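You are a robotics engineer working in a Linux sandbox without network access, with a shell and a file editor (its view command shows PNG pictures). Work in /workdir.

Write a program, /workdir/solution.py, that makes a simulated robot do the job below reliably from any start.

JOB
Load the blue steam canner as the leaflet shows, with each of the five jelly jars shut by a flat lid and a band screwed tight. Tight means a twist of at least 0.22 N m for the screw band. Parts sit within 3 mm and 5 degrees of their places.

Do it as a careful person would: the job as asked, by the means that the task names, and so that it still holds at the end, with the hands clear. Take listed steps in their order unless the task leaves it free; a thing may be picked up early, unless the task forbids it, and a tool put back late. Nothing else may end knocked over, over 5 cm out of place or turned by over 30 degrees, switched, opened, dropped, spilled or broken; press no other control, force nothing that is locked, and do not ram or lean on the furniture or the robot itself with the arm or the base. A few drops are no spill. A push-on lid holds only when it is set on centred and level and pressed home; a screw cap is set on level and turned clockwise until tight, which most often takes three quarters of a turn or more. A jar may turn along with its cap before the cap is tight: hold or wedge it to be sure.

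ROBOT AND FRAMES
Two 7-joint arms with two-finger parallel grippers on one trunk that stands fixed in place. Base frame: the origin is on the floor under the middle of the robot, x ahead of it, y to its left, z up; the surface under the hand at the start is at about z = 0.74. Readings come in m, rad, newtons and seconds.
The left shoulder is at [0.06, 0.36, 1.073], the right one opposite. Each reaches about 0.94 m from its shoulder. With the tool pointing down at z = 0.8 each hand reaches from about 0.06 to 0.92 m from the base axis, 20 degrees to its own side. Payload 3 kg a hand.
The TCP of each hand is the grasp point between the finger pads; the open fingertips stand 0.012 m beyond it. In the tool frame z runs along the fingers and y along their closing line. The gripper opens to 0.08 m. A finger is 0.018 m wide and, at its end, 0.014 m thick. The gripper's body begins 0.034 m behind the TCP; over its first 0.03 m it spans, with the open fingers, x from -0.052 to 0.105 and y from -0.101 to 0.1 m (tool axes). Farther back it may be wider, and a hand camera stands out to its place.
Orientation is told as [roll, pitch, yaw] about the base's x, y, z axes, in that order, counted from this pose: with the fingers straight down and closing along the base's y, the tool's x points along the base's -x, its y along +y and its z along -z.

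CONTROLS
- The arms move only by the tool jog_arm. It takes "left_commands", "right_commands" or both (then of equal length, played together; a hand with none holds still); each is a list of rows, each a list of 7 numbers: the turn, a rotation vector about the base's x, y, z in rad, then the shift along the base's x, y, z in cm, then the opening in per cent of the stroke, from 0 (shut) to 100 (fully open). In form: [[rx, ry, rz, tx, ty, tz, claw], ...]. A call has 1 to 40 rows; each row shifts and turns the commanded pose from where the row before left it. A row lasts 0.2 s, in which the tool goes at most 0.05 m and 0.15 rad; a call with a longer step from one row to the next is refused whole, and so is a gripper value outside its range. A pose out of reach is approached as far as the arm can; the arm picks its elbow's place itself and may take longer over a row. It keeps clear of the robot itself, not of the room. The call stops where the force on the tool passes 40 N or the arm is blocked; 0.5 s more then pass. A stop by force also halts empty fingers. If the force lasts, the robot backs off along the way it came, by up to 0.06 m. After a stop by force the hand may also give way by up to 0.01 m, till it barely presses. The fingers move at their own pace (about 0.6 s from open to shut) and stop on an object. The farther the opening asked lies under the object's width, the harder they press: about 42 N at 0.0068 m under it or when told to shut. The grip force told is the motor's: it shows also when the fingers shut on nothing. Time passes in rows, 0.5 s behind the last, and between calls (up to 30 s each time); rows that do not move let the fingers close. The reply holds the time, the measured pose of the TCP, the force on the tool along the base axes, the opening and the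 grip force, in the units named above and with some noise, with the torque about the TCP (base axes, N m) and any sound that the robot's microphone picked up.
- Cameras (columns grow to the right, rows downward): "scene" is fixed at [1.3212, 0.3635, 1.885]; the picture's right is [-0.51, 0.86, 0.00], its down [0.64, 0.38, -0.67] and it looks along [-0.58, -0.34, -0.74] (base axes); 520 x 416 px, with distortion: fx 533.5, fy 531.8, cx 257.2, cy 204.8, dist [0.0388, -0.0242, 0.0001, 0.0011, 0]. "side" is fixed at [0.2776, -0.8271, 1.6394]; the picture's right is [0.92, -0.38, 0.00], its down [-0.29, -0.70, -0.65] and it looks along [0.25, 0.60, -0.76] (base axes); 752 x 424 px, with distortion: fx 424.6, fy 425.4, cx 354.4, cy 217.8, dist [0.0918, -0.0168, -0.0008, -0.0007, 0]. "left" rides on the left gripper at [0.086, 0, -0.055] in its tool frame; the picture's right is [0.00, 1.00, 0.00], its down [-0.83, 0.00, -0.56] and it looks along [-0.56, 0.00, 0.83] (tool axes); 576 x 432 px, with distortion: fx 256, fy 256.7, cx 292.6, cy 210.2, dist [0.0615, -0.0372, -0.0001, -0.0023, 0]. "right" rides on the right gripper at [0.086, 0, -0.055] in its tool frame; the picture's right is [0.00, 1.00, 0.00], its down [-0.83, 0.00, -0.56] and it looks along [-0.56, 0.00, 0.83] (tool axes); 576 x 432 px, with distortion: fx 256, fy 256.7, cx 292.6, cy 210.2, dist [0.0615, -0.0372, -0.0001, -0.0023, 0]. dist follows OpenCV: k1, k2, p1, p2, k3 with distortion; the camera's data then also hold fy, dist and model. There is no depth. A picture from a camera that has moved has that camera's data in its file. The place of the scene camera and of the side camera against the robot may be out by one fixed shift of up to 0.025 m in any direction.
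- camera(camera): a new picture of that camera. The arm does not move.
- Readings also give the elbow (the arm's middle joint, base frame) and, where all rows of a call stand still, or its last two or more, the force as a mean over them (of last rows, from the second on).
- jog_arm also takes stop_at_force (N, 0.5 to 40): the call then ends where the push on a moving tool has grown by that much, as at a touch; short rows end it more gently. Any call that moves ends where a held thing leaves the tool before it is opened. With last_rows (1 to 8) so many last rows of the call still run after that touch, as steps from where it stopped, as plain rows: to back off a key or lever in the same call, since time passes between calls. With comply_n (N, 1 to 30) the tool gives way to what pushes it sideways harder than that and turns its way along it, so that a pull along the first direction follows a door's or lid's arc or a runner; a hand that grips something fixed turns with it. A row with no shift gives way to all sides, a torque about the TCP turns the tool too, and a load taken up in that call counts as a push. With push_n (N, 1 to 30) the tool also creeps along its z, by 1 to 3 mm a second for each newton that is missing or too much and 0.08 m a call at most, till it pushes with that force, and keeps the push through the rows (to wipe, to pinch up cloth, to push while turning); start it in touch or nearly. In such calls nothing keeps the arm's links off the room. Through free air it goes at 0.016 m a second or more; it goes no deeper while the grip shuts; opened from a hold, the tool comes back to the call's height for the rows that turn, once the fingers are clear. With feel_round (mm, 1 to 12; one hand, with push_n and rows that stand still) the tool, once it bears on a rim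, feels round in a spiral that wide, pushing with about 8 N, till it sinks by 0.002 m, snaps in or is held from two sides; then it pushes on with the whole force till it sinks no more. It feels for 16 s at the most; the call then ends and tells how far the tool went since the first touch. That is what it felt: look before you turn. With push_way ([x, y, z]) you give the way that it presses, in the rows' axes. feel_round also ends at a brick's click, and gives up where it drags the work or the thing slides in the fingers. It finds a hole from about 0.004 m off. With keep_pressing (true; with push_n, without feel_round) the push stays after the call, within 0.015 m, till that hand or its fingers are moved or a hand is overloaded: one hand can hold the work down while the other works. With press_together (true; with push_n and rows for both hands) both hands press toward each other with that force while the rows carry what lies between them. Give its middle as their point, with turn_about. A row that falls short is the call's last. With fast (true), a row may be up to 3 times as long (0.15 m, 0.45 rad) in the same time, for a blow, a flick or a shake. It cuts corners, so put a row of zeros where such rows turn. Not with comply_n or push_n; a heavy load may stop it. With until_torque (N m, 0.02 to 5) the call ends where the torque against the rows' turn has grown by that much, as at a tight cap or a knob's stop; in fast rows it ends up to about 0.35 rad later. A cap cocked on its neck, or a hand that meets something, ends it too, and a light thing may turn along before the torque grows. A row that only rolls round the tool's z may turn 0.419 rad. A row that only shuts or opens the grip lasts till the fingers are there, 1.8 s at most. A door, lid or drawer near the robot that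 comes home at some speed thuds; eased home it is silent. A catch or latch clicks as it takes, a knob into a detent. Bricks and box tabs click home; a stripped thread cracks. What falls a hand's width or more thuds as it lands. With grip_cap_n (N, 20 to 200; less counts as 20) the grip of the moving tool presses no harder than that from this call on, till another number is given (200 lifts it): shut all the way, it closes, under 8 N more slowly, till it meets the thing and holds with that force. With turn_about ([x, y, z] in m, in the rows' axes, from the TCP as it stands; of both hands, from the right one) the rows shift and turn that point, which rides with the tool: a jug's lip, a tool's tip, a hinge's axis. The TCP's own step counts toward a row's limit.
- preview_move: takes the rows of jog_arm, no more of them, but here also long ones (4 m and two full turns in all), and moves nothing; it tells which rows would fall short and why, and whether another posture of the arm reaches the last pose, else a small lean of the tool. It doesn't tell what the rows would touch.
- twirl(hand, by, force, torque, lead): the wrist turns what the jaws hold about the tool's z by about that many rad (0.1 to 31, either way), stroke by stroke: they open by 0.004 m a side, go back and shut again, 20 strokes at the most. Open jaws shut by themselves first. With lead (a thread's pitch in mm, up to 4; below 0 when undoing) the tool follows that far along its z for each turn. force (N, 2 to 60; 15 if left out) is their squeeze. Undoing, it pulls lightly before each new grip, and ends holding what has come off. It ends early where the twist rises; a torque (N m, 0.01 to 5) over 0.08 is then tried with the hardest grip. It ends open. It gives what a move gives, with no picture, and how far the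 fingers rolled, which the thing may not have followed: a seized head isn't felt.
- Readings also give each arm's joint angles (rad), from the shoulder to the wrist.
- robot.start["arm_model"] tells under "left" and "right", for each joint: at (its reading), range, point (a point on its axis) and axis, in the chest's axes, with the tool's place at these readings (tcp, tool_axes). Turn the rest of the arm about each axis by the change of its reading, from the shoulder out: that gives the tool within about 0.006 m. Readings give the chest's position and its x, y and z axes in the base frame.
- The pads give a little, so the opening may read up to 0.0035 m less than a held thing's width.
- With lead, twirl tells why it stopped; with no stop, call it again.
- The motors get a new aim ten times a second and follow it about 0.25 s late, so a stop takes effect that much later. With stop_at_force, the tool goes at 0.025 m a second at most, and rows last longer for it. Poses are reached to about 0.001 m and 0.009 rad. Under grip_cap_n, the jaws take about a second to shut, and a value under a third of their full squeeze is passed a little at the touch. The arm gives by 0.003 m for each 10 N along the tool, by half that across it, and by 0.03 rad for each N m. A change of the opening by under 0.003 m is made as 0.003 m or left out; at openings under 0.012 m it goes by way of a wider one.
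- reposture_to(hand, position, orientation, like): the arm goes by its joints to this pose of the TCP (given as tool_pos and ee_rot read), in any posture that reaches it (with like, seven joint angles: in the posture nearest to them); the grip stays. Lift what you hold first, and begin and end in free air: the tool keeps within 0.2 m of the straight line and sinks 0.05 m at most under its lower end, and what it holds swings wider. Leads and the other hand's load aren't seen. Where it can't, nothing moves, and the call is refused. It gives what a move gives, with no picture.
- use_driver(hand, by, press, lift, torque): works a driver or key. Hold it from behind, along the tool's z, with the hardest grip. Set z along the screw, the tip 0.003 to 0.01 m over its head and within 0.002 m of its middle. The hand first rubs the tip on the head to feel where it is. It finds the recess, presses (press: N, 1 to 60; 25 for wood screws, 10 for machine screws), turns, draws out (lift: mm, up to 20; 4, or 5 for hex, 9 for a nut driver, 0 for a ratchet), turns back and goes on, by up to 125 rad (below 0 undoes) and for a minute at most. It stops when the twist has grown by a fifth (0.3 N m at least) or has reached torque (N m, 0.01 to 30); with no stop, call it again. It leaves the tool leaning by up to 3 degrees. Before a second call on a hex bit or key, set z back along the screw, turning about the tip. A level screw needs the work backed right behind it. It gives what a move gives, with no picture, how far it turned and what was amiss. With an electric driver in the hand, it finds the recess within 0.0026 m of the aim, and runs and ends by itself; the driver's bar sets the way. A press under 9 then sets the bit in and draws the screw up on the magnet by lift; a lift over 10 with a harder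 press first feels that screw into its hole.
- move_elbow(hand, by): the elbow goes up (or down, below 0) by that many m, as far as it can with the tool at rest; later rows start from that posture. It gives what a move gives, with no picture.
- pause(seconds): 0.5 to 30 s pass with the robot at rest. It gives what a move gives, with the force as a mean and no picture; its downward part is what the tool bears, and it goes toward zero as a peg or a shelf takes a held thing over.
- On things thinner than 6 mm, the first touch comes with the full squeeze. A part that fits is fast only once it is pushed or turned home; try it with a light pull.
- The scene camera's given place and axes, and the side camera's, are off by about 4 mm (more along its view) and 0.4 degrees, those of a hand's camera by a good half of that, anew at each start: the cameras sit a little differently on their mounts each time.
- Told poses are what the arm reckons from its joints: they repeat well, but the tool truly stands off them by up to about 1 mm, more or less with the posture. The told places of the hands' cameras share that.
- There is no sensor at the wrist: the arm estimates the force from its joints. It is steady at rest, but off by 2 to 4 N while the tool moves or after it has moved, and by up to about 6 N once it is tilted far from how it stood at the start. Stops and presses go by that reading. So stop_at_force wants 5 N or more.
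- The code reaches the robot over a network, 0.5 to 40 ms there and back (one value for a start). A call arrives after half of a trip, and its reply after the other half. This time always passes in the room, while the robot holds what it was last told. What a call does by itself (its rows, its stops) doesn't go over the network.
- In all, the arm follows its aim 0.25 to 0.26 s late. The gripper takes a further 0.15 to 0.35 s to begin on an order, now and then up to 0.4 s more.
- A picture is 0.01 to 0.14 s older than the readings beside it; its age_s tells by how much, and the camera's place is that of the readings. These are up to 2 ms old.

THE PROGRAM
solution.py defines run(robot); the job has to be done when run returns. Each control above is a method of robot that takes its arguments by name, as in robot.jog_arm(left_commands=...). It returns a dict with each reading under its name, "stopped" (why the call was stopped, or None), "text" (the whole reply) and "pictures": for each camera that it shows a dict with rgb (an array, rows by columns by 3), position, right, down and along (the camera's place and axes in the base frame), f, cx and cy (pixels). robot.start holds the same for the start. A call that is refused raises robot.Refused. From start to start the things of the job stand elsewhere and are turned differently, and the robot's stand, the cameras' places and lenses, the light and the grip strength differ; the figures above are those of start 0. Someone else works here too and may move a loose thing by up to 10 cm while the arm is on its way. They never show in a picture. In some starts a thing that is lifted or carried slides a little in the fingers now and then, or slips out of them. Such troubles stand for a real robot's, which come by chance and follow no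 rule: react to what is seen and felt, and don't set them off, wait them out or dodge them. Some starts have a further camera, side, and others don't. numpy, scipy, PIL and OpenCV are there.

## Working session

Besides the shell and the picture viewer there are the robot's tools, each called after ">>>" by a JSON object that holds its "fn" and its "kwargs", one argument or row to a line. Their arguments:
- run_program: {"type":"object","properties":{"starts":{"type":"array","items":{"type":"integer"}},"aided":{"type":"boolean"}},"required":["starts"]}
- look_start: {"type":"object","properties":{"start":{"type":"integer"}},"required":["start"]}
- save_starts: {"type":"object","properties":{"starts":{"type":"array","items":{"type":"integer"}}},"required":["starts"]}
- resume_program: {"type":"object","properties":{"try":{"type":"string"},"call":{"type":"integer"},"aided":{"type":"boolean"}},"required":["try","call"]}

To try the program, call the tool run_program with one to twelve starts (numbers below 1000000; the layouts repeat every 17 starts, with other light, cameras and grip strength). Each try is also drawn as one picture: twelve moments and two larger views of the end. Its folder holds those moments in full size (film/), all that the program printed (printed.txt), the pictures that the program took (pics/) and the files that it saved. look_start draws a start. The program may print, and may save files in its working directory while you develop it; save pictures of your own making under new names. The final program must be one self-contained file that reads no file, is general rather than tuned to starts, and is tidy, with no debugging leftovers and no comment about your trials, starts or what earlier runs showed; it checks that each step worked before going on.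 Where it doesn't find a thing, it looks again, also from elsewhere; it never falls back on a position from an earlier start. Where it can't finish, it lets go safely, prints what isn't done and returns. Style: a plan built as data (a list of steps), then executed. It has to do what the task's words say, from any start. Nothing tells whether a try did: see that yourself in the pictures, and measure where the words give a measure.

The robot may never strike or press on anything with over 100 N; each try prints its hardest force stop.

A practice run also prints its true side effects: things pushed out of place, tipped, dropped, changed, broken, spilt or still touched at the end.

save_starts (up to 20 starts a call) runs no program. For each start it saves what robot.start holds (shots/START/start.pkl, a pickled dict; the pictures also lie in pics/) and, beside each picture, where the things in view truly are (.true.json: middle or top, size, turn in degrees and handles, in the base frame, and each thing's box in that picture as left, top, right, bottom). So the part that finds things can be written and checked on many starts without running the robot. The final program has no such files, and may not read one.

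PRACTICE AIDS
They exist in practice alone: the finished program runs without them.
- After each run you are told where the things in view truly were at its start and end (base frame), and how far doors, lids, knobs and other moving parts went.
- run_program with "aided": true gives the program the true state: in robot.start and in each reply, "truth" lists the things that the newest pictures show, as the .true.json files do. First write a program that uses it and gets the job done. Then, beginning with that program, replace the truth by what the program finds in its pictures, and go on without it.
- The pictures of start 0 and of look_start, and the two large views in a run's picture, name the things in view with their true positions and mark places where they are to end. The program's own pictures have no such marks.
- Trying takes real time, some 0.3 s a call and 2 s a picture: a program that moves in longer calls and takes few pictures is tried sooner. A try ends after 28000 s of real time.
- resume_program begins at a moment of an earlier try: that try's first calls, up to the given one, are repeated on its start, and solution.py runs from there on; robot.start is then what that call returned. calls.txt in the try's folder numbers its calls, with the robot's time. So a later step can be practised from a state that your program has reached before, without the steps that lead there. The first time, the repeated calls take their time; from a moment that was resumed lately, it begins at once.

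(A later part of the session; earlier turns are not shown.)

```bash
cd /workdir/dev; cat job.py | head -520
```

```text
class Job:
    """What is known of the table and the canner, and the steps of the work."""

    def __init__(self, robot):
        readings = dict(robot.start)
        self.left, self.right = Arm(robot, readings, "left"), Arm(robot, readings, "right")
        self.pan = None
        self.rack, self.rack_yaw = None, None
        self.pockets = ["empty"] * 5  # then jar, lid, band, screwed, lifted and tight
        self.jars = np.zeros((5, 3))
        self.dome = None
        self.table = {kind: [] for kind in SHAPES}
        self.misses = {kind: [] for kind in SHAPES}
        self.views = []
        self.attempt = 0

    def missing(self):
        """How many things of each kind are still outside the canner."""
        jars, lids, bands = np.cumsum([self.pockets.count(state) for state in ("empty", "jar", "lid")])
        return {"rack": int(self.rack is None), "jar": jars, "lid": lids, "band": bands,
                "shut jar": self.pockets.count("lifted"), "dome": int(self.dome is None), "block": 1}

    # Getting about

    @property
    def cruise(self):
        """The height at which a hand passes over everything."""
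        return CRUISE if self.dome is None else HIGH

    def other(self, arm):
        return self.right if arm is self.left else self.left

    def route(self, arm, point, axes):
        """Up, in from the leaflet and the edge of the reach, across while turning, out and down."""
        height = max(point[2], HIGH if arm.hold and arm.hold.kind == "dome" else self.cruise)
        swing = Rotation.from_matrix(axes @ arm.axes.T).magnitude()
        if apart(point, arm.pos) < 0.008 and swing < 0.05:
            return [(point, axes)]

        def inside(end):
            end = at(end, max(height, end[2]))
            end[0] = min(end[0], np.inf if self.pan is None else self.pan[0] + 0.02)
            return end - max(0.0, apart(end, arm.shoulder) - 0.70) * heading(bearing(end, arm.shoulder))

        poses = [(at(arm.pos, max(height, arm.pos[2])), arm.axes)]
        if apart(point, arm.pos) > 0.04 or swing > 0.2:
            poses += [(inside(arm.pos), arm.axes), (inside(point), axes)]
        poses += [(at(point, height), axes)]
        path = arm.path([(arm.within_reach(*pose), pose[1]) for pose in poses], 0.044)[1:]
        return [(arm.within_reach(*pose), pose[1]) for pose in path] + [(point, axes)]

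    def travel(self, arm, point, axes):
        """Take the route to a pose; where a joint comes to its end on the way, set out anew from home."""
        if arm.lobby is not None:
            arm.straighten()
        try:
            arm.follow(self.route(arm, point, axes))
        except OutOfReach:
            arm.straighten()
            arm.follow(self.route(arm, point, axes))

    def park(self, arm):
        """Take the hand home, out of the other one's way, and undo any drift of the elbow."""
        if np.linalg.norm(arm.pos - arm.home) > 0.02:
            self.travel(arm, arm.home, attitude(0))
        if abs(arm.read("joint angles") - EASY_POSTURE).max() > 0.55:
            arm.straighten()

    def arm_for(self, point, usual, reach=0.86):
        """The usual arm, unless only the other one gets there; the idle one is taken out of the way."""
        arm = min((usual, self.other(usual)), key=lambda one: max(reach, apart(point, one.shoulder)))
        self.park(self.other(arm))
        return arm

    def obstacles(self, point, spare, within):
        """Rings (x, y, inner radius, outer radius, top) for the things round a point, but for those within spare."""
        things = [(kind, foot) for kind, feet in self.table.items() for foot in feet]
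        things += [("jar", foot) for foot, state in zip(self.jars, self.pockets) if state not in ("empty", "lifted")]
        things += [(kind, foot) for kind, foot in (("rack", self.rack), ("dome", self.dome)) if foot is not None]
        things = [(kind, foot) for kind, foot in things if apart(foot, point) >= spare] + [("pan", self.pan)]
        rings = [(*foot[:2], *radii, foot[2] + top) for kind, foot in things for *radii, top in SHAPES[kind]]
        return np.array([one for one in rings if apart(one, point) < one[3] + within]).reshape(-1, 5)

    def awkwardness(self, arm, point, yaws, lean, opening, spare=0.012):
        """How badly the hand fits at the point with each of the yaws; infinite where it can't."""
        axes = attitude(yaws, lean)
        hand = point + hand_outline(opening) @ axes.swapaxes(1, 2)
        rings = np.r_[self.obstacles(point, spare, 0.15), [(0, 0, -1, 9, TABLE - 0.001)]]
        away = apart(hand[:, :, None], rings)
        gaps = np.maximum(np.maximum(away - rings[:, 3], rings[:, 2] - away), hand[..., 2:] - rings[:, 4]).min(1)
        x, y, z = np.moveaxis(hand - self.pan, -1, 0)
        leaflet = ((x - 0.15 - 0.36 * z) * (abs(y) < 0.3)).max(1).clip(0)
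        roll = abs(wrap(yaws - arm.easy_yaw(point)))
        stretch = np.maximum(arm.stretch(point, axes), arm.stretch(point + 0.04 * UP, axes))
        cost = ((1 - gaps / 0.012).clip(0) ** 2).sum(1) + 15 * leaflet + 0.01 * roll ** 2 + lean ** 2
        cost += 20 * (stretch - 0.69).clip(0)
        return np.where((gaps.min(1) > -0.002) & (roll < 2.55) & (stretch < 0.706), cost, np.inf)

    def choose(self, arm, picks, place, opening, most):
        """The number of the pick that suits the hand best, and its attitudes there and at the place, with one lean."""
        options = []
        for lean in np.linspace(-most, most, 2 * round(most / 0.07) + 1):
            *costs, later = (self.awkwardness(arm, point, YAWS, lean, opening) for point in (*picks, place))
            options += [(cost.min() + later.min(), number, YAWS[[cost.argmin(), later.argmin()]], lean)
                        for number, cost in enumerate(costs)]
        cost, number, yaws, lean = min(options, key=lambda one: one[0])
        require(np.isfinite(cost), f"the {arm.name} hand has no room or reach there")
        return number, *attitude(yaws, lean)

    # Looking

    def look_at(self, arm, point, roll, height):
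        """A view straight down on a point, with the wrist rolled from the middle of its range."""
        yaw = arm.easy_yaw(point) + roll
        self.travel(arm, arm.within_reach(at(point, height), attitude(yaw)), attitude(yaw))
        return arm.look()

    def seek(self, arm, near, find):
        """What find makes of the hand's view; where that is nothing, of views from other sides."""
        found, upright = find(arm.look()), turn(-yaw_of(arm.axes) * UP) @ arm.axes
        point = at(near, max(arm.pos[2] + 0.01, CRUISE - 0.02))
        yaws = arm.easy_yaw(near) + np.array([1.6, 0.0, -1.6])
        for yaw in sorted(yaws, key=lambda yaw: -abs(wrap(yaw - yaw_of(arm.axes))))[:2]:
            if found is None:
                axes = turn(yaw * UP) @ upright
                self.travel(arm, arm.within_reach(point, axes), axes)
                found = find(arm.look())
        return found

    def sight(self, arm, kind, near, half=0.012):
        """The foot of a thing near a point that the hand is over."""
        foot = self.seek(arm, near, lambda view: locate(view, kind, near, half))
        require(foot is not None, f"the {kind} isn't where it was")
        return foot

    def sight_round(self, arm, kind, near, half=0.015):
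        """A thing's foot as the mean of views from three sides."""
        feet = [locate(self.look_at(arm, near, roll, HIGH), kind, near, half) for roll in (2.1, 0.0, -2.1)]
        feet = np.array([foot for foot in feet if foot is not None])
        require(len(feet) > 1 and np.ptp(feet, 0).max() < 0.72 * half, f"the {kind} isn't where it was")
        return feet.mean(0)

    def survey(self):
        """Find the pan and all that still stands on the table."""
        self.views = []
        for arm in (self.left, self.right):
            self.overlook(arm, (0.52, arm.side * 0.28), -0.2)
        rough = self.find_pan() if self.pan is None else self.pan
        x, y, _ = AHEAD if rough is None else rough
        for arm in (self.right, self.left):
            self.overlook(arm, (x - 0.2, y + arm.side * 0.1), -0.2)
            self.overlook(arm, (min(x - 0.02, 0.7), y + arm.side * 0.33), -0.1)
        foot = self.find_pan()
        require(foot is not None, "the pan isn't in view")
        self.move_pan(foot, 0.008)
        for kind, count in self.missing().items():
            self.table[kind] = self.find_loose(kind, count)
        if not self.table["rail"]:
            pairs = [(a, b) for a, b in itertools.combinations(self.table["lid"], 2) if apart(a, b) < 0.07]
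            self.table["rail"] = [a + share * (b - a) for a, b in pairs for share in np.linspace(-0.35, 1.35, 8)]
        self.table["meter"] = self.find_glints()[:1]

    def find_pan(self):
        """The pan's foot in the survey's views, or None; once it is covered, going by the dome's knob."""
        kind, z = ("pan", TABLE) if self.dome is None else ("dome", self.dome[2])
        found = search(self.views, kind, at(AHEAD, z), 0.32)
        return at(found[0][1], TABLE) if found else None

    def overlook(self, arm, point, lean):
        """Add a view from high over a point to the survey; each new attempt looks from another place."""
        self.park(self.other(arm))
        arm.opening = 0.08
        self.travel(arm, at(point, 1.06) + (0, (0.0, 0.04, -0.04)[self.attempt % 3], 0), attitude(0, lean))
        self.views.append(arm.look())

    def find_glints(self):
        """Places where the thermometer may be, the likeliest first: the leaflet and the table's edge glint too."""
        taken = [(self.pan, 0.11)] + [(foot, SHAPES[kind][0][1] + 0.008) for kind in PARTS for foot in self.table[kind]]
        front = min([self.pan[0] - 0.2] + [point[0] for point in self.table["rail"]]) - 0.03
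        points = [point for _, point in search_patches(self.views, "metal", self.pan, (0.26, 0.66))
                  if point[0] > front and all(apart(point, foot) > radius for foot, radius in taken)]
        return sorted(points, key=lambda point: point[0] > self.pan[0] + 0.19 and abs(point[1] - self.pan[1]) < 0.24)

    def move_pan(self, foot, slack=0.0):
        """Note where the pan is seen; what it holds goes along when it has really moved."""
        if self.pan is not None and apart(foot, self.pan) > 0.008 and self.rack is not None:
            self.rack, self.jars = self.rack + foot - self.pan, self.jars + foot - self.pan
            self.dome = None if self.dome is None else at(foot, self.dome[2])
        if self.pan is None or apart(foot, self.pan) > slack:
            self.pan = foot

    def doubt(self, kind, foot):
        """What speaks against a find: lids belong on their rail, a band looks like a shut jar, a close look failed."""
        alike = sum(apart(foot, band) < 0.06 for band in self.table["band"]) if kind == "shut jar" else 0
        misses = sum(apart(foot, other) < 0.025 for other in self.misses[kind])
        return 0.05 * (foot[2] < RAIL) + 0.3 * alike + 0.2 * misses

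    def find_loose(self, kind, count):
        """The likeliest feet of so many parts; a mere patch of the right colour may be one that has fallen over."""
        if not count:
            return []
        levels, half = (RAIL, TABLE) if kind == "lid" else (TABLE,), (0.32, 0.66)
        found = [one for z in levels for one in search(self.views, kind, at(self.pan, z), half)]
        if kind in BODIES:
            patches = search_patches(self.views, BODIES[kind].patches[0][2], self.pan, half)
            found += [(0.15 * score, point) for score, point in patches]
        feet = []
        for _, foot in sorted(found, key=lambda one: self.doubt(kind, one[1]) - one[0]):
            near = min(apart(foot, arm.shoulder) for arm in (self.left, self.right)) < 0.92
            if near and apart(foot, self.pan) > 0.115 and all(apart(foot, other) > 0.04 for other in feet):
                feet.append(foot)
        return feet[:count]

    def calibrate_camera(self, arm):
        """Learn the true place of the hand's camera from three views of the rack's steam holes."""
        foot = self.loose("rack")[0] if self.rack is None else self.rack
        self.park(self.other(arm))
        found = calibrate([self.look_at(arm, foot, arm.side * roll, 0.88) for roll in (2, 0, -2)], foot)
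        self.misses["rack"] += [] if found else [foot]
        require(found, "the rack's holes aren't clear")
        arm.camera.mount, foot, self.rack_yaw = found
        if self.rack is None:
            self.table["rack"] = [foot]
        else:
            self.rack = foot

    def loose(self, kind):
        """The feet of the parts of a kind that are seen on the table."""
        require(self.table[kind], f"no {kind} is in view")
        return self.table[kind]

    # Taking and setting down

    def approach(self, arm, kind, foot, axes, opening):
        """Hover close over a thing; returns its foot once two looks agree on it."""
        arm.opening, top = opening, LOOKS[kind].circles[-1 if kind == "rack" else 0][1]
        self.travel(arm, arm.within_reach(at(foot, max(CRUISE, foot[2] + top + 0.06)), axes), axes)
        first = self.sight(arm, kind, foot, 0.007 if kind == "knob" else 0.02)
        require(apart(first, foot) < 0.012, f"the {kind} has moved")
        self.travel(arm, first + (top + 0.026) * UP, axes)
        foot = self.sight(arm, kind, first, 0.008)
        require(apart(first, foot) < 0.006, f"the {kind} is moving")
        self.travel(arm, foot + (top + 0.022) * UP, axes)
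        arm.align(foot + (top + 0.022) * UP, axes)
        return foot

    def grasp(self, arm, kind, point, width):
        """Close on a thing at this point. For a lid the fingertips may rest on the table, and the grip is light."""
        if kind == "lid" and arm.axes[2, 2] < -0.8:
            left = arm.creep(point + 0.005 * UP) + 0.005
            left = arm.creep(point, step=0.0004, force=5) if left < 0.007 else left
        else:
            left = arm.creep(point)
        if left > 0.0036:
            self.table["bump"] += [arm.pos + arm.axes @ (0, side * (arm.width / 2 + 0.007), 0.012) for side in (-1, 1)]
            raise Trouble(f"the hand met something on its way to the {kind}")
        self.table["bump"] = []
        arm.grip(0.0, 20 if kind == "lid" else 200)
        require(arm.holds(width), f"the {kind} isn't properly between the fingers")

    def fetch(self, arm, kind, seat):
        """Take the handiest part of a kind off the table; returns the hand's attitude for setting it on the seat."""
        part, feet = PARTS[kind], self.loose(kind)
        self.park(self.other(arm))
        foot = feet[0]
        try:
            points = [grip_point(kind, foot) for foot in feet]
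            number, pick, place = self.choose(arm, points, seat + part.grip * UP, part.opening, part.lean)
            foot = feet.pop(number)
            foot = self.approach(arm, kind, foot, pick, part.opening)
        except Trouble:
            self.misses[kind].append(foot)
            if kind in BODIES and self.put_right(self.arm_for(foot, arm, 0.78), kind, foot):
                self.misses[kind].pop()
            raise
        self.grasp(arm, kind, grip_point(kind, foot), part.width)
        arm.hold = Hold(kind, arm.pos[2] - foot[2], arm.pos, pick)
        arm.move(arm.pos + 0.015 * UP, pick, step=0.008)
        require(arm.holds(part.width), f"the {kind} slipped out")
        return place

    def lower(self, arm, seat, axes, hover, depth, aim=None):
        """Set what the hand holds on its seat, which aim finds anew in a view; depth is how far it goes in.

        Where it lands on an edge instead, the places round about are tried in turn.
        """
        kind, drop = arm.hold.kind, max(arm.hold.drop, FINGERTIP)
        above = arm.within_reach(seat + (drop + hover) * UP, axes)
        for aside in PROBES * (0.0013 if kind == "band" else 0.0022):
            self.travel(arm, above, axes)
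            require(arm.width > 0.01, f"the {kind} slipped out")
            view = arm.look()
            slide = 0.0 if kind == "lid" else slide_of(view, kind, arm.pos - drop * UP)
            if aim:
                found = aim(view)
                seat = self.seek(arm, seat, aim) if found is None else found
                require(seat is not None, f"the place for the {kind} isn't where it was")
            point = seat + (drop + slide) * UP + turn(yaw_of(axes) * UP) @ aside
            self.travel(arm, point + (depth + 0.005) * UP, axes)
            arm.align(point + (depth + 0.005) * UP, axes)
            arm.creep(point - (min(0.004, depth / 2) + max(slide, 0.0)) * UP, step=0.0015, force=6)
            require(arm.width > 0.01, f"the {kind} slipped out")
            if arm.pos[2] - point[2] < np.clip(depth - 0.0013, 0.003, 0.006):
                return seat
        raise Trouble(f"the {kind} doesn't go into its place")

    def release(self, arm, opening, rise=0.05):
        """Open the fingers and draw them up."""
        arm.grip(opening)
        arm.hold = None
        arm.move(arm.pos + 0.02 * UP, step=0.01)
        arm.move(arm.within_reach(arm.pos + (rise - 0.02) * UP, arm.axes))

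    def let_go(self):
        """Put back whatever is held, then take both hands clear."""
        for arm in sorted((self.left, self.right), key=lambda one: one.hold is not None):
            if arm.hold and arm.width > 0.003:
                self.travel(arm, arm.within_reach(arm.hold.origin + 0.08 * UP, arm.hold.axes), arm.hold.axes)
                arm.creep(at(arm.hold.origin, max(arm.hold.origin[2] - 0.006, TABLE + 0.014)), step=0.003)
            arm.hold = None
            if arm.opening == 0:
                arm.grip(min(0.08, arm.width + 0.012))
            if arm.lobby is None:
                arm.jog(arm.rows([(arm.within_reach(arm.pos + 0.04 * UP, arm.axes), arm.axes)], 0.015))
            self.park(arm)

    # Things that lie anyhow

    def inspect(self, arm, kind, near):
        """The middle and axis of a thing near a point, from views all round it, or None."""
        rolls, in_rack = np.array([2.3, 1.15, 0.0, -1.15, -2.3]), apart(near, self.pan) < 0.09
        cameras = near - 0.07 * heading(arm.easy_yaw(near) + rolls)
        rolls = rolls if in_rack else rolls[apart(cameras, self.pan) > 0.11][:4]
        views = [self.look_at(arm, near, roll, self.cruise) for roll in rolls]
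        fit, middle, axis = find_body(views, kind, near, RESTS_IN_RACK if in_rack else BODIES[kind].rests)
        return (middle, axis) if fit > BODIES[kind].fit else None

    def grip_across(self, arm, point, axis, opening, later):
        """The hand's best attitude for closing across an axis; later tells the cost of that axis in the tool's axes."""
        yaws = wrap(bearing(axis, UP) + YAWS)
        yaws, options = yaws[abs(attitude(yaws)[..., 1] @ axis) < 0.06], []
        for lean in np.linspace(-0.96, 0.96, 41):
            costs = self.awkwardness(arm, point, yaws, lean, opening)
            options += [(cost + later(axis @ axes), axes) for cost, axes in zip(costs, attitude(yaws, lean))
                        if np.isfinite(cost)]
        require(options, f"the {arm.name} hand has no room or reach there")
        return min(options, key=lambda one: one[0])[1]

    def take(self, arm, kind, point, axes, width):
        """Come down on a thing, take it and draw it out from under the pan's rim."""
        arm.opening = min(width + 0.016, 0.059)
        self.travel(arm, point + 0.052 * UP, axes)
        arm.align(point + 0.05 * UP, axes)
        self.grasp(arm, kind, point, width)
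        arm.hold = Hold(kind, 0.0, arm.pos, axes)
        clear = (point[2] < 0.78) * max(0.0, 0.136 - apart(point, self.pan)) * heading(bearing(point, self.pan))
        arm.follow([(point + 0.008 * UP, axes), (point + 0.012 * UP + clear, axes)], step=0.008)
        require(arm.holds(width), f"the {kind} slipped out")

    def set_aside(self, arm, kind, height, lean):
        """Give what the hand holds a free spot to be put back on, turned so that it can't roll to the table's front."""
        spots = level_grid(self.pan + (-0.09, -self.pan[1], height), (0.09, 0.3), 0.015).reshape(-1, 3)
        rings = self.obstacles(self.pan, 0.0, np.inf)
        room = (apart(spots[:, None], rings) - rings[:, 3]).min(1).clip(max=0.12)
        far = np.maximum(apart(spots, self.left.shoulder), apart(spots, self.right.shoulder))
        spot = spots[np.argmax(room - 0.05 * far - (far - 0.76).clip(0))]
        yaws = arm.easy_yaw(spot) + np.r_[-2.3:-0.8:0.1, 0.9:2.4:0.1]
        costs = self.awkwardness(arm, spot, yaws, lean, 0.064) + np.sin(yaws) ** 2
        arm.hold = Hold(kind, 0.0, spot, attitude(yaws[costs.argmin()], lean))

    def face_off(self, arm, middle, lean, roll=0.0):
        """Hold a thing's middle before the other hand's open fingers, both hands leaning alike and this one rolled."""
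        other, meeting = self.other(arm), np.array([self.pan[0] - 0.17, 0.0, CRUISE if lean < 1 else 1.0])
        axes, facing = (attitude(-one.side * np.pi / 2, lean) for one in (arm, other))
        axes, other.opening = axes @ turn(-arm.side * roll * UP), 0.066
        self.park(arm)
        arm.reach_in(meeting - axes @ middle, axes)
        other.reach_in(meeting - 0.07 * facing[:, 2], facing)

    def gauge(self, arm, kind, middle, axis):
        """Measure a thing in the hand from three sides; its middle and axis are in the tool's axes."""
        other, views = self.other(arm), [self.left.look(), self.right.look()]
        other.roll(-other.side * np.pi / 2)
        views.append(other.look())
        other.roll(other.side * np.pi / 2)
        fit, middle, axis = find_held(views, kind, arm.pos, arm.axes, middle, axis)
        require(fit > 0.1 and arm.width > 0.003, f"the {kind} isn't in the hand")
        return (middle - arm.pos) @ arm.axes, axis @ arm.axes

    def hand_over(self, giver, kind, middle, axis, lean, depth, width):
        """Pass a thing to the other hand, which takes it from its top, depth short of its middle and leaning by lean.

        Its middle and axis are given in the giver's axes and returned in the taker's.
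        """
        taker = self.other(giver)
        crossed = np.pi / 2 if kind in ("lid", "band") else 0.0
        self.face_off(giver, middle, (np.pi + lean + np.arctan2(axis[0], axis[2])) / 2, crossed)
        middle, axis = self.gauge(giver, kind, middle, axis)
        middle, axis, facing = giver.pos + giver.axes @ middle, giver.axes @ axis, taker.axes
        taker.align(middle - (depth + 0.027) * facing[:, 2], facing)
        self.grasp(taker, kind, middle - depth * facing[:, 2], width)
        giver.grip(0.064)
        giver.hold = None
        height, tipped = (PARTS[kind].grip, 0.0) if kind in PARTS else (STEM_TIP - 0.005, 0.6)
        self.set_aside(taker, kind, height, lean + tipped)
        giver.move(giver.pos - 0.05 * giver.axes[:, 2], step=0.01)
        return taker, (middle - taker.pos) @ taker.axes, axis @ taker.axes

    def put_right(self, arm, kind, near):
        """Whether there is a part near this point; if so, take it so that it is put back upright on a free spot."""
        found = self.inspect(arm, kind, near)
        if not found:
            return False
        (middle, axis), part, half = found, PARTS[kind], BODIES[kind].half
        self.table[kind] = [foot for foot in self.table[kind] if apart(foot, middle) > 0.03]
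        depth, flat, in_rack = part.grip - half, abs(axis[2]) > 0.6, apart(middle, self.pan) < 0.1
        point = middle + depth * axis * (np.sign(axis[2]) if flat else -1.0 * ("jar" in kind and not in_rack))
        point[2] = max(point[2], OVER_PAN * in_rack, TABLE + part.grip * flat)
        axes = self.grip_across(arm, point, axis, 0.059, lambda own: 300 * own[0] ** 2 if flat else 1 + own[0])
        self.take(arm, kind, point, axes, part.width)
        middle, axis = (middle - arm.hold.origin) @ axes, axis @ axes
        if not in_rack and (axis[2] > 0.6 or "jar" in kind and axis[0] < -0.6):
            self.hand_over(arm, kind, middle, axis, 0.0, depth, part.width)
        elif flat:
            self.set_aside(arm, kind, part.grip, 0.0)
        else:
            lean = 0.45 * np.sign(-axis[0]) if kind == "band" else np.clip(np.arctan(-axis[2] / axis[0]), -0.35, 0.6)
            self.set_aside(arm, kind, part.width / 2, lean)
        return True

    # The rack

    def load_rack(self):
        """Set the rack in the middle of the pan."""
        arm, part = self.right, PARTS["rack"]
        if self.rack is None:
            arm = self.arm_for(self.loose("rack")[0], arm)
            self.move_pan(self.sight_round(arm, "pan", self.pan))
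            seat = at(self.pan, part.seat)
            self.lower(arm, seat, self.fetch(arm, "rack", seat), 0.06, 0.034)
            self.release(arm, part.opening, 0.07)
            self.rack = seat
        self.rack = self.sight(arm, "rack", self.rack)

    def centre_rack(self):
        """Shift the rack back to the pan's middle where the work has moved it."""
        for _ in range(3):
            foot = self.sight_round(self.arm_for(self.rack, self.right), "knob", self.rack, 0.007)
            self.rack, self.jars = foot, self.jars + foot - self.rack
            if apart(self.rack, self.pan) < 0.0013:
                return
            self.turn_rack(0.0)

    def serve(self, arm, state, reach):
        """The next pocket in this state; the rack is turned first if none of them is within the reach."""
        due = np.array([one == state for one in self.pockets])

        def distances(angle):
            return np.where(due, apart(pocket_floors(self.rack, self.rack_yaw + angle), arm.shoulder), np.inf)

        def merit(angle):
            excess = distances(angle) - (reach - 0.004)
            return (excess < 0).sum() - 0.1 * abs(angle) - 20 * max(0.0, excess.min())

        if distances(0).min() > reach:
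            self.turn_rack(max(np.radians(np.arange(-180, 180, 4)), key=merit))
        return int(np.argmax(np.where(distances(0) <= max(reach, distances(0).min()), distances(0), 0)))

    def turn_rack(self, angle):
        """Turn the rack in the pan by its knob, taking its weight off the pan meanwhile."""
        arm, part = self.arm_for(self.rack, self.right), PARTS["rack"]
        count = int(abs(angle) / 1.05) + 1
        for stroke in [angle / count] * count:
            point, yaws, options = self.rack + (part.grip + 0.002) * UP, np.radians(np.arange(-180, 180, 6)), []
            for lean in np.linspace(-0.24, 0.24, 9):
                free = arm.stretch(point, attitude(yaws + stroke, lean)) < 0.704
                free &= abs(wrap(yaws - arm.easy_yaw(point)) + stroke) < 2.55
                costs = np.where(free, self.awkwardness(arm, point, yaws, lean, 0.030), np.inf)
                options.append((costs.min(), yaws[costs.argmin()], lean))
            cost, yaw, lean = min(options)
            require(np.isfinite(cost), "the hand has no room at the rack's knob")
            foot = self.approach(arm, "knob", self.rack, attitude(yaw, lean), 0.030)
            self.grasp(arm, "knob", at(foot, point[2]), part.width)
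            start, way = arm.pos, at(self.pan - arm.pos, 0).clip(-0.004, 0.004)
            poses = [(start + share * way + 0.0045 * UP, attitude(yaw + share * stroke, lean))
                     for share in np.linspace(0, 1, 16)]
            arm.follow(poses + [(start + way, poses[-1][1])], step=0.0015)
            self.rack, self.jars = at(start + way, part.seat), self.jars + at(start + way - self.rack, 0)
            self.note_turn(stroke)
            self.release(arm, 0.030, 0.08)
            self.follow_rack(arm.look(), np.linspace(-stroke, 0.1 * stroke, 45))

    def note_turn(self, angle):
        self.rack_yaw += angle
        self.jars = self.rack + (self.jars - self.rack) @ turn(angle * UP).T

    def follow_rack(self, view, angles):
        """Note by which of these angles the rack is turned from where it should be, going by the jars in it."""
        play, turns = level_grid(np.zeros(3), 0.004, 0.001).reshape(-1, 1, 3), turn(np.outer(angles, UP))
        fits = []
        for foot, state in zip(self.jars, self.pockets):
            if state != "empty":
                kind, z = TOPS[state]
                feet = (at(self.rack, z) + turns @ at(foot - self.rack, 0) + play).reshape(-1, 3)
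                fits.append((circle_fit(view, kind, feet) * coloured(view, kind, feet)).reshape(-1, len(angles)))
        fits = ndimage.gaussian_filter1d(np.max(fits, 1).mean(0), 1.0)
        require(fits.max() > 0.18, "the jars in the rack aren't clear")
        self.note_turn(angles[fits.argmax()])

    # Jars, lids and bands

    def sight_pocket(self, view, pocket):
        """The middle of a pocket's floor, going by the steam holes in view, or None."""
        yaw, dots, holes = match_holes(view, self.rack, self.rack_yaw + RACK_PLAY)
        own = holes // 7 == pocket
        if own.sum() < 3 and len(holes) < 10:
            return None
        errors = dots - rack_holes(self.rack, yaw)[holes]
```

```bash
cd /workdir/dev; sed -n 520,790p job.py; cat plan.py
```

```text
        errors = dots - rack_holes(self.rack, yaw)[holes]
        self.rack_yaw = yaw if len(holes) >= 10 else self.rack_yaw
        return pocket_floors(self.rack, yaw)[pocket] + np.median(errors[own] if own.sum() >= 3 else errors, 0)

    def got_there(self, arm, kind, seat, within):
        """Whether a try that went wrong has left the part on its seat all the same."""
        if not self.attempt:
            return False
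        self.park(self.other(arm))
        feet = (locate(self.look_at(arm, seat, roll, self.cruise), kind, seat, 0.006) for roll in (1, -1))
        return any(foot is not None and apart(foot, seat) < within for foot in feet)

    def clear_pocket(self, arm, kind, pocket, seat):
        """Check that a pocket's floor shows; if not, take out the jar that has fallen there."""

        def floor(view):
            holes = match_holes(view, self.rack, self.rack_yaw + RACK_PLAY)[2]
            return seat if sum(holes // 7 == pocket) >= 5 else None

        if self.seek(arm, seat, floor) is None:
            require(not self.put_right(arm, kind, seat), f"the {kind} leaned in the rack and is taken out")

    def seat_jar(self, arm, kind, pocket, seat):
        """Bring a jar from the table into a pocket."""
        if not self.got_there(arm, kind, seat, 0.0035):
            if self.attempt:
                self.clear_pocket(arm, kind, pocket, seat)
            axes = self.fetch(arm, kind, seat)
            seat = self.lower(arm, seat, axes, 0.1, 0.012, lambda view: self.sight_pocket(view, pocket))
            self.release(arm, PARTS[kind].opening)
        foot = self.sight(arm, kind, seat)
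        require(apart(foot, seat) < 0.004, f"the {kind} isn't in its pocket")
        self.jars[pocket] = foot

    def load_jar(self):
        """Stand a jar in the next empty pocket."""
        pocket = self.serve(self.left, "empty", 0.835)
        self.seat_jar(self.left, "jar", pocket, pocket_floors(self.rack, self.rack_yaw)[pocket])
        self.pockets[pocket] = "jar"

    def sight_top(self, view, kind, pocket, z):
        """The point at the level z over the jar or lid in a pocket, or None."""
        foot = locate(view, kind, at(self.jars[pocket], PARTS[kind].seat), 0.01)
        if foot is None:
            return None
        self.jars[pocket] = at(foot, PARTS["jar"].seat)
        return at(foot, z)

    def load_lid(self):
        """Bring a lid over a jar until the fingertips all but touch the rim, and let it sink on."""
        arm, part = self.right, PARTS["lid"]
        pocket = self.serve(arm, "jar", 0.785)
        rim = at(self.jars[pocket], JAR_RIM + 0.0008)
        if not self.got_there(arm, "lid", at(rim, part.seat), 0.012):
            axes = self.fetch(arm, "lid", rim)
            rim = self.lower(arm, rim, axes, 0.04, 0.0, lambda view: self.sight_top(view, "jar", pocket, rim[2]))
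            self.release(arm, part.opening, 0.04)
        self.centre_lid(arm, at(rim, part.seat))
        self.pockets[pocket] = "lid"

    def centre_lid(self, arm, seat):
        """Check that a lid lies squarely on its jar; if not, push it there by closing the fingers round the neck."""
        point = seat + 0.008 * UP
        for _ in range(3):
            foot = self.sight(arm, "lid", seat)
            if apart(foot, seat) < 0.0025:
                return
            yaws = (bearing(foot, seat) + np.radians([[-90], [90]]) + np.linspace(-0.5, 0.5, 7)).ravel()
            axes = attitude(yaws[self.awkwardness(arm, point, yaws, 0.0, 0.06).argmin()])
            arm.opening = 0.05 + 2 * min(apart(foot, seat), 0.007)
            self.travel(arm, point + 0.02 * UP, axes)
            self.grasp(arm, "lid", point, 0.046)
            self.release(arm, 0.056, 0.045)
        require(apart(self.sight(arm, "lid", seat), seat) < 0.003, "the lid lies askew")

    def wound_back(self, arm, seat):
        """The hand's attitude at a band with the wrist wound far back and the fingers clear of the next jars."""
        yaws = arm.easy_yaw(seat) + np.arange(1.7, 2.45, 0.1)
        return attitude(yaws[self.awkwardness(arm, seat + PARTS["band"].grip * UP, yaws, 0.0, 0.058).argmin()])

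    def load_band(self):
        """Set a band on a jar; the hand stays on it for screwing."""
        arm, part = self.right, PARTS["band"]
        pocket = self.serve(arm, "lid", 0.785)
        seat = at(self.jars[pocket], part.seat)
        if not self.got_there(arm, "band", seat, 0.012):
            self.fetch(arm, "band", seat)
            axes = self.wound_back(arm, seat)
            self.lower(arm, seat, axes, 0.05, 0.007, lambda view: self.sight_top(view, "lid", pocket, part.seat))
        self.pockets[pocket] = "band"

    def screw_down(self):
        """Turn the loose band down its jar's thread, as far as it goes while the jar is free to turn along."""
        if "band" not in self.pockets:
            return
        arm, part, pocket = self.right, PARTS["band"], self.pockets.index("band")
        seat = at(self.jars[pocket], part.seat)
        axes, drop = (arm.axes, arm.hold.drop) if arm.hold else (self.wound_back(arm, seat), part.grip)
        if not arm.hold:
            self.park(self.left)
            self.grasp(arm, "band", self.approach(arm, "band", seat, axes, 0.058) + drop * UP, part.width)
        arm.hold, rows = None, int((wrap(yaw_of(axes) - arm.easy_yaw(seat)) + 2.3) / 0.14)
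        for stroke in range(4):
            if stroke > 1 and arm.pos[2] < seat[2] + drop - 0.004:
                break
            if stroke:
                point = arm.pos
                arm.grip(0.058)
                arm.follow([(point + 0.016 * UP, arm.axes), (point + 0.016 * UP, axes)], step=0.008)
                self.grasp(arm, "band", point, part.width)
            arm.jog([arm.row(-0.14 * UP)] * rows, push_n=9, until_torque=0.4)
        self.pockets[pocket] = "screwed"
        self.release(arm, 0.058, 0.03)

    def tighten(self):
        """Lift a jar by its band, hold it with the other hand, twist the band tight and set the jar back."""
        self.screw_down()
        if "lifted" in self.pockets:
            pocket = self.pockets.index("lifted")
            self.seat_jar(self.right, "shut jar", pocket, self.jars[pocket].copy())
            self.pockets[pocket] = "screwed"
        arm, helper, part, pocket = self.right, self.left, PARTS["band"], self.pockets.index("screwed")
        station, back = np.array([self.pan[0] - 0.17, 0.0, 0.93]), np.array([0.0, 1.0, 0.0])
        level, across = attitude(-np.pi / 2, 1.56), attitude(np.pi / 2)
        seat = at(self.jars[pocket], PARTS["jar"].seat)
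        self.park(helper)
        _, axes, _ = self.choose(arm, [seat + 0.063 * UP], seat + 0.063 * UP, 0.058, 0.0)
        self.jars[pocket] = self.approach(arm, "shut jar", seat, axes, 0.060)
        self.grasp(arm, "band", self.jars[pocket] + 0.063 * UP, part.width)
        arm.hold, self.pockets[pocket] = Hold("shut jar", arm.pos[2] - seat[2], arm.pos, axes), "lifted"
        arm.move(arm.pos + 0.02 * UP, axes, step=0.008)
        self.travel(arm, station + 0.037 * UP, across)
        require(arm.holds(part.width), "the jar slipped out")
        helper.opening = 0.075
        helper.reach_in(station + 0.07 * back, level)
        helper.align(station + 0.04 * back, level)
        self.pockets[pocket] = "band"  # should the band have come up alone
        self.grasp(helper, "jar", station, PARTS["jar"].width)
        self.pockets[pocket] = "lifted"
        tight = self.twist(arm, station + 0.037 * UP)
        helper.grip(0.075)
        self.park(helper)
        self.lower(arm, seat, axes, 0.1, 0.012, lambda view: self.sight_pocket(view, pocket))
        self.release(arm, 0.058)
        self.jars[pocket] = self.sight(arm, "shut jar", seat)
        require(tight, "the band doesn't get tight")
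        self.pockets[pocket] = "tight"

    def twist_felt(self, count):
        """The twist that each hand reads, as a mean over some readings."""
        readings = [self.right.call("pause", seconds=0.5) for _ in range(count)]
        return np.mean([(one["right_torque"][2], -one["left_torque"][2]) for one in readings], 0)

    def twist(self, arm, point):
        """Turn the band clockwise, stroke by stroke; tells whether it has resisted well over the twist asked for."""

        def grip_anew(yaw):
            """Returns what the hands read while there is no twist between them."""
            arm.grip(0.059)
            arm.jog(arm.rows([(point, attitude(yaw + 0.05)), (point, attitude(yaw))], 0.01) + [arm.row()] * 2)
            idle = self.twist_felt(5)
            arm.grip(0.0)
            return idle

        felt = []
        for step in range(150):
            if step % 25 == 0:
                idle = grip_anew(np.pi / 2 + 0.6)
            arm.jog([arm.row(-0.025 * UP, -0.000012 * UP)] * 2)
            felt.append(np.mean(self.twist_felt(3) - idle))
            tight = max(felt) > 0.5 or sum(twist > 0.32 for twist in felt) >= 3
            if tight:
                break
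        grip_anew(np.pi / 2)
        return tight

    # The dome and the thermometer

    def load_dome(self):
        """Set the dome on the pan."""
        arm, part = self.left, PARTS["dome"]
        self.park(self.right)
        if self.dome is None:
            self.move_pan(self.sight_round(arm, "pan", self.pan), 0.005)
            seat = at(self.pan, part.seat)
            self.lower(arm, seat, self.fetch(arm, "dome", seat), 0.07, 0.012)
            self.release(arm, part.opening)
            self.dome = seat
        self.dome = self.sight(arm, "dome", self.dome)

    def spot_meter(self):
        """The arm to take the thermometer with, its dial's middle and the way that the dial faces."""
        self.survey()
        for point in self.find_glints()[:6]:
            arm = self.arm_for(point, self.right)
            found = self.inspect(arm, "thermometer", point)
            if found:
                self.table["meter"] = []
                return arm, *found
        raise Trouble("the thermometer isn't in view")

    def over_knob(self, arm, lean):
        """How awkward it is for the hand to reach the dome's knob with this lean, and the best yaw for it."""
        costs = self.awkwardness(arm, self.dome + (KNOB_TOP + 0.009) * UP, YAWS, lean, 0.052, spare=0.0)
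        return costs.min(), YAWS[costs.argmin()]

    def take_by_stem(self, arm, dial, face):
        """Take the thermometer that lies on its face and pass it to the other hand."""
        point = dial - 0.03 * face
        _, axes, _ = self.choose(arm, [point], point, 0.023, 0.63)
        self.take(arm, "thermometer", point, axes, 2 * STEM_RADIUS)
        lean = min(np.arange(0, -0.65, -0.05), key=lambda lean: self.over_knob(self.other(arm), lean)[0])
        return self.hand_over(arm, "thermometer", (dial - point) @ axes, face @ axes, lean, 0.003, 2 * DIAL_RADIUS)

    def take_by_rim(self, arm, dial, face):
        """Take the thermometer so that the hand fits over the knob; where it can't, move it to a free spot first."""
        axes = self.grip_across(arm, dial, face, 0.056, lambda own: min(99, self.over_knob(arm, upright_lean(own))[0]))
        point = dial - 0.003 * axes[:, 2]
        self.take(arm, "thermometer", point, axes, 2 * DIAL_RADIUS)
        if not np.isfinite(self.over_knob(arm, upright_lean(face @ axes))[0]):
            self.set_aside(arm, "thermometer", point[2] - TABLE, np.arcsin(-axes[2, 0]))
            raise Trouble("the thermometer lay too closely hemmed in and is moved")
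        self.face_off(arm, (dial - point) @ axes, 1.3)
        return arm, (dial - point) @ axes, face @ axes

    def load_meter(self):
        """Take the thermometer, measure how it sits in the hand and put its stem into the dome's knob."""
        if self.got_there(self.left, "dial", self.dome, 0.005):
            return
        arm, dial, face = self.spot_meter()
        arm, dial, face = (self.take_by_stem if face[2] < -0.5 else self.take_by_rim)(arm, dial, face)
        for again in range(4):
            if again:
                self.face_off(arm, dial, 1.3)
            dial, face = self.gauge(arm, "thermometer", dial, face)
            self.park(self.other(arm))
            if self.insert_meter(arm, dial, face):
                return
        raise Trouble("the stem doesn't go into the knob")

    def insert_meter(self, arm, dial, face):
        """Tells whether the stem went into the knob; if not, the hand still holds the thermometer."""
        lean = upright_lean(face)
        cost, yaw = self.over_knob(arm, lean)
        require(np.isfinite(cost), "the hand has no room at the dome's knob")
        axes = attitude(yaw, lean)
        axes = turn(np.cross(axes @ face, UP)) @ axes
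        home = (KNOB_TOP + DIAL_HALF) * UP - axes @ dial
        viewing = attitude(yaw, max(lean, -0.2))
        self.park(arm)
        self.travel(arm, arm.within_reach(self.dome + home + 0.1 * UP, viewing), viewing)
        self.dome = self.sight(arm, "dome", self.dome)
        point = self.dome + home
        self.travel(arm, arm.within_reach(point + 0.07 * UP, axes), axes)
        arm.align(point + (STEM_TIP + 0.003) * UP, axes)
        arm.creep(point - 0.002 * UP, step=0.003, force=6)
        if arm.pos[2] - point[2] > 0.01:
            arm.jog([arm.row()] * 3, push_n=8, feel_round=5, push_way=[0, 0, -1])
        require(arm.width > 0.03, "the thermometer slipped out")
        if arm.pos[2] - point[2] > 0.01:
            return False
        self.release(arm, 0.052)
        require(apart(self.sight(arm, "dial", self.dome), self.dome) < 0.006, "the thermometer isn't in the knob")
        return True


Step = namedtuple("Step", "name action")


def make_plan(job):
    """The leaflet's steps, in their order."""
    plan = [
        Step("find the parts", job.survey),
        Step("check the right camera", lambda: job.calibrate_camera(job.right)),
        Step("rack into the pan", job.load_rack),
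        Step("check the left camera", lambda: job.calibrate_camera(job.left)),
    ]
    plan += [Step(f"jar {n} into the rack", job.load_jar) for n in range(1, 6)]
    plan += [Step(f"lid {n} on its jar", job.load_lid) for n in range(1, 6)]
    for n in range(1, 6):
        plan.append(Step(f"band {n} on its jar", job.load_band))
        plan.append(Step(f"band {n} screwed down", job.screw_down))
        plan.append(Step(f"band {n} tight", job.tighten))
    return plan + [
        Step("rack in the pan's middle", job.centre_rack),
        Step("dome on the pan", job.load_dome),
        Step("thermometer into the dome", job.load_meter),
    ]


def carry_out(job, step):
    """Try a step; after trouble, let go, look at the table anew and try again."""
    for attempt in range(12):
        try:
            job.attempt = attempt
            if attempt:
                job.let_go()
                job.survey()
            step.action()
            return True
        except Exception as trouble:  # whatever it was, nothing may be left hanging in a hand
            print(f"{step.name}: {trouble}")
    return False


def run(robot):
    """Carry out the plan as far as it goes, take the hands clear and tell what is left."""
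    job = Job(robot)
    plan = make_plan(job)
    done = list(itertools.takewhile(lambda step: carry_out(job, step), plan))
    try:
        job.let_go()
    except (Trouble, robot.Refused) as trouble:
        print(f"taking the hands clear: {trouble}")
    left = [step.name for step in plan[len(done):]]
    print(f"Not done: {', '.join(left)}." if left else "The canner is loaded.")
```

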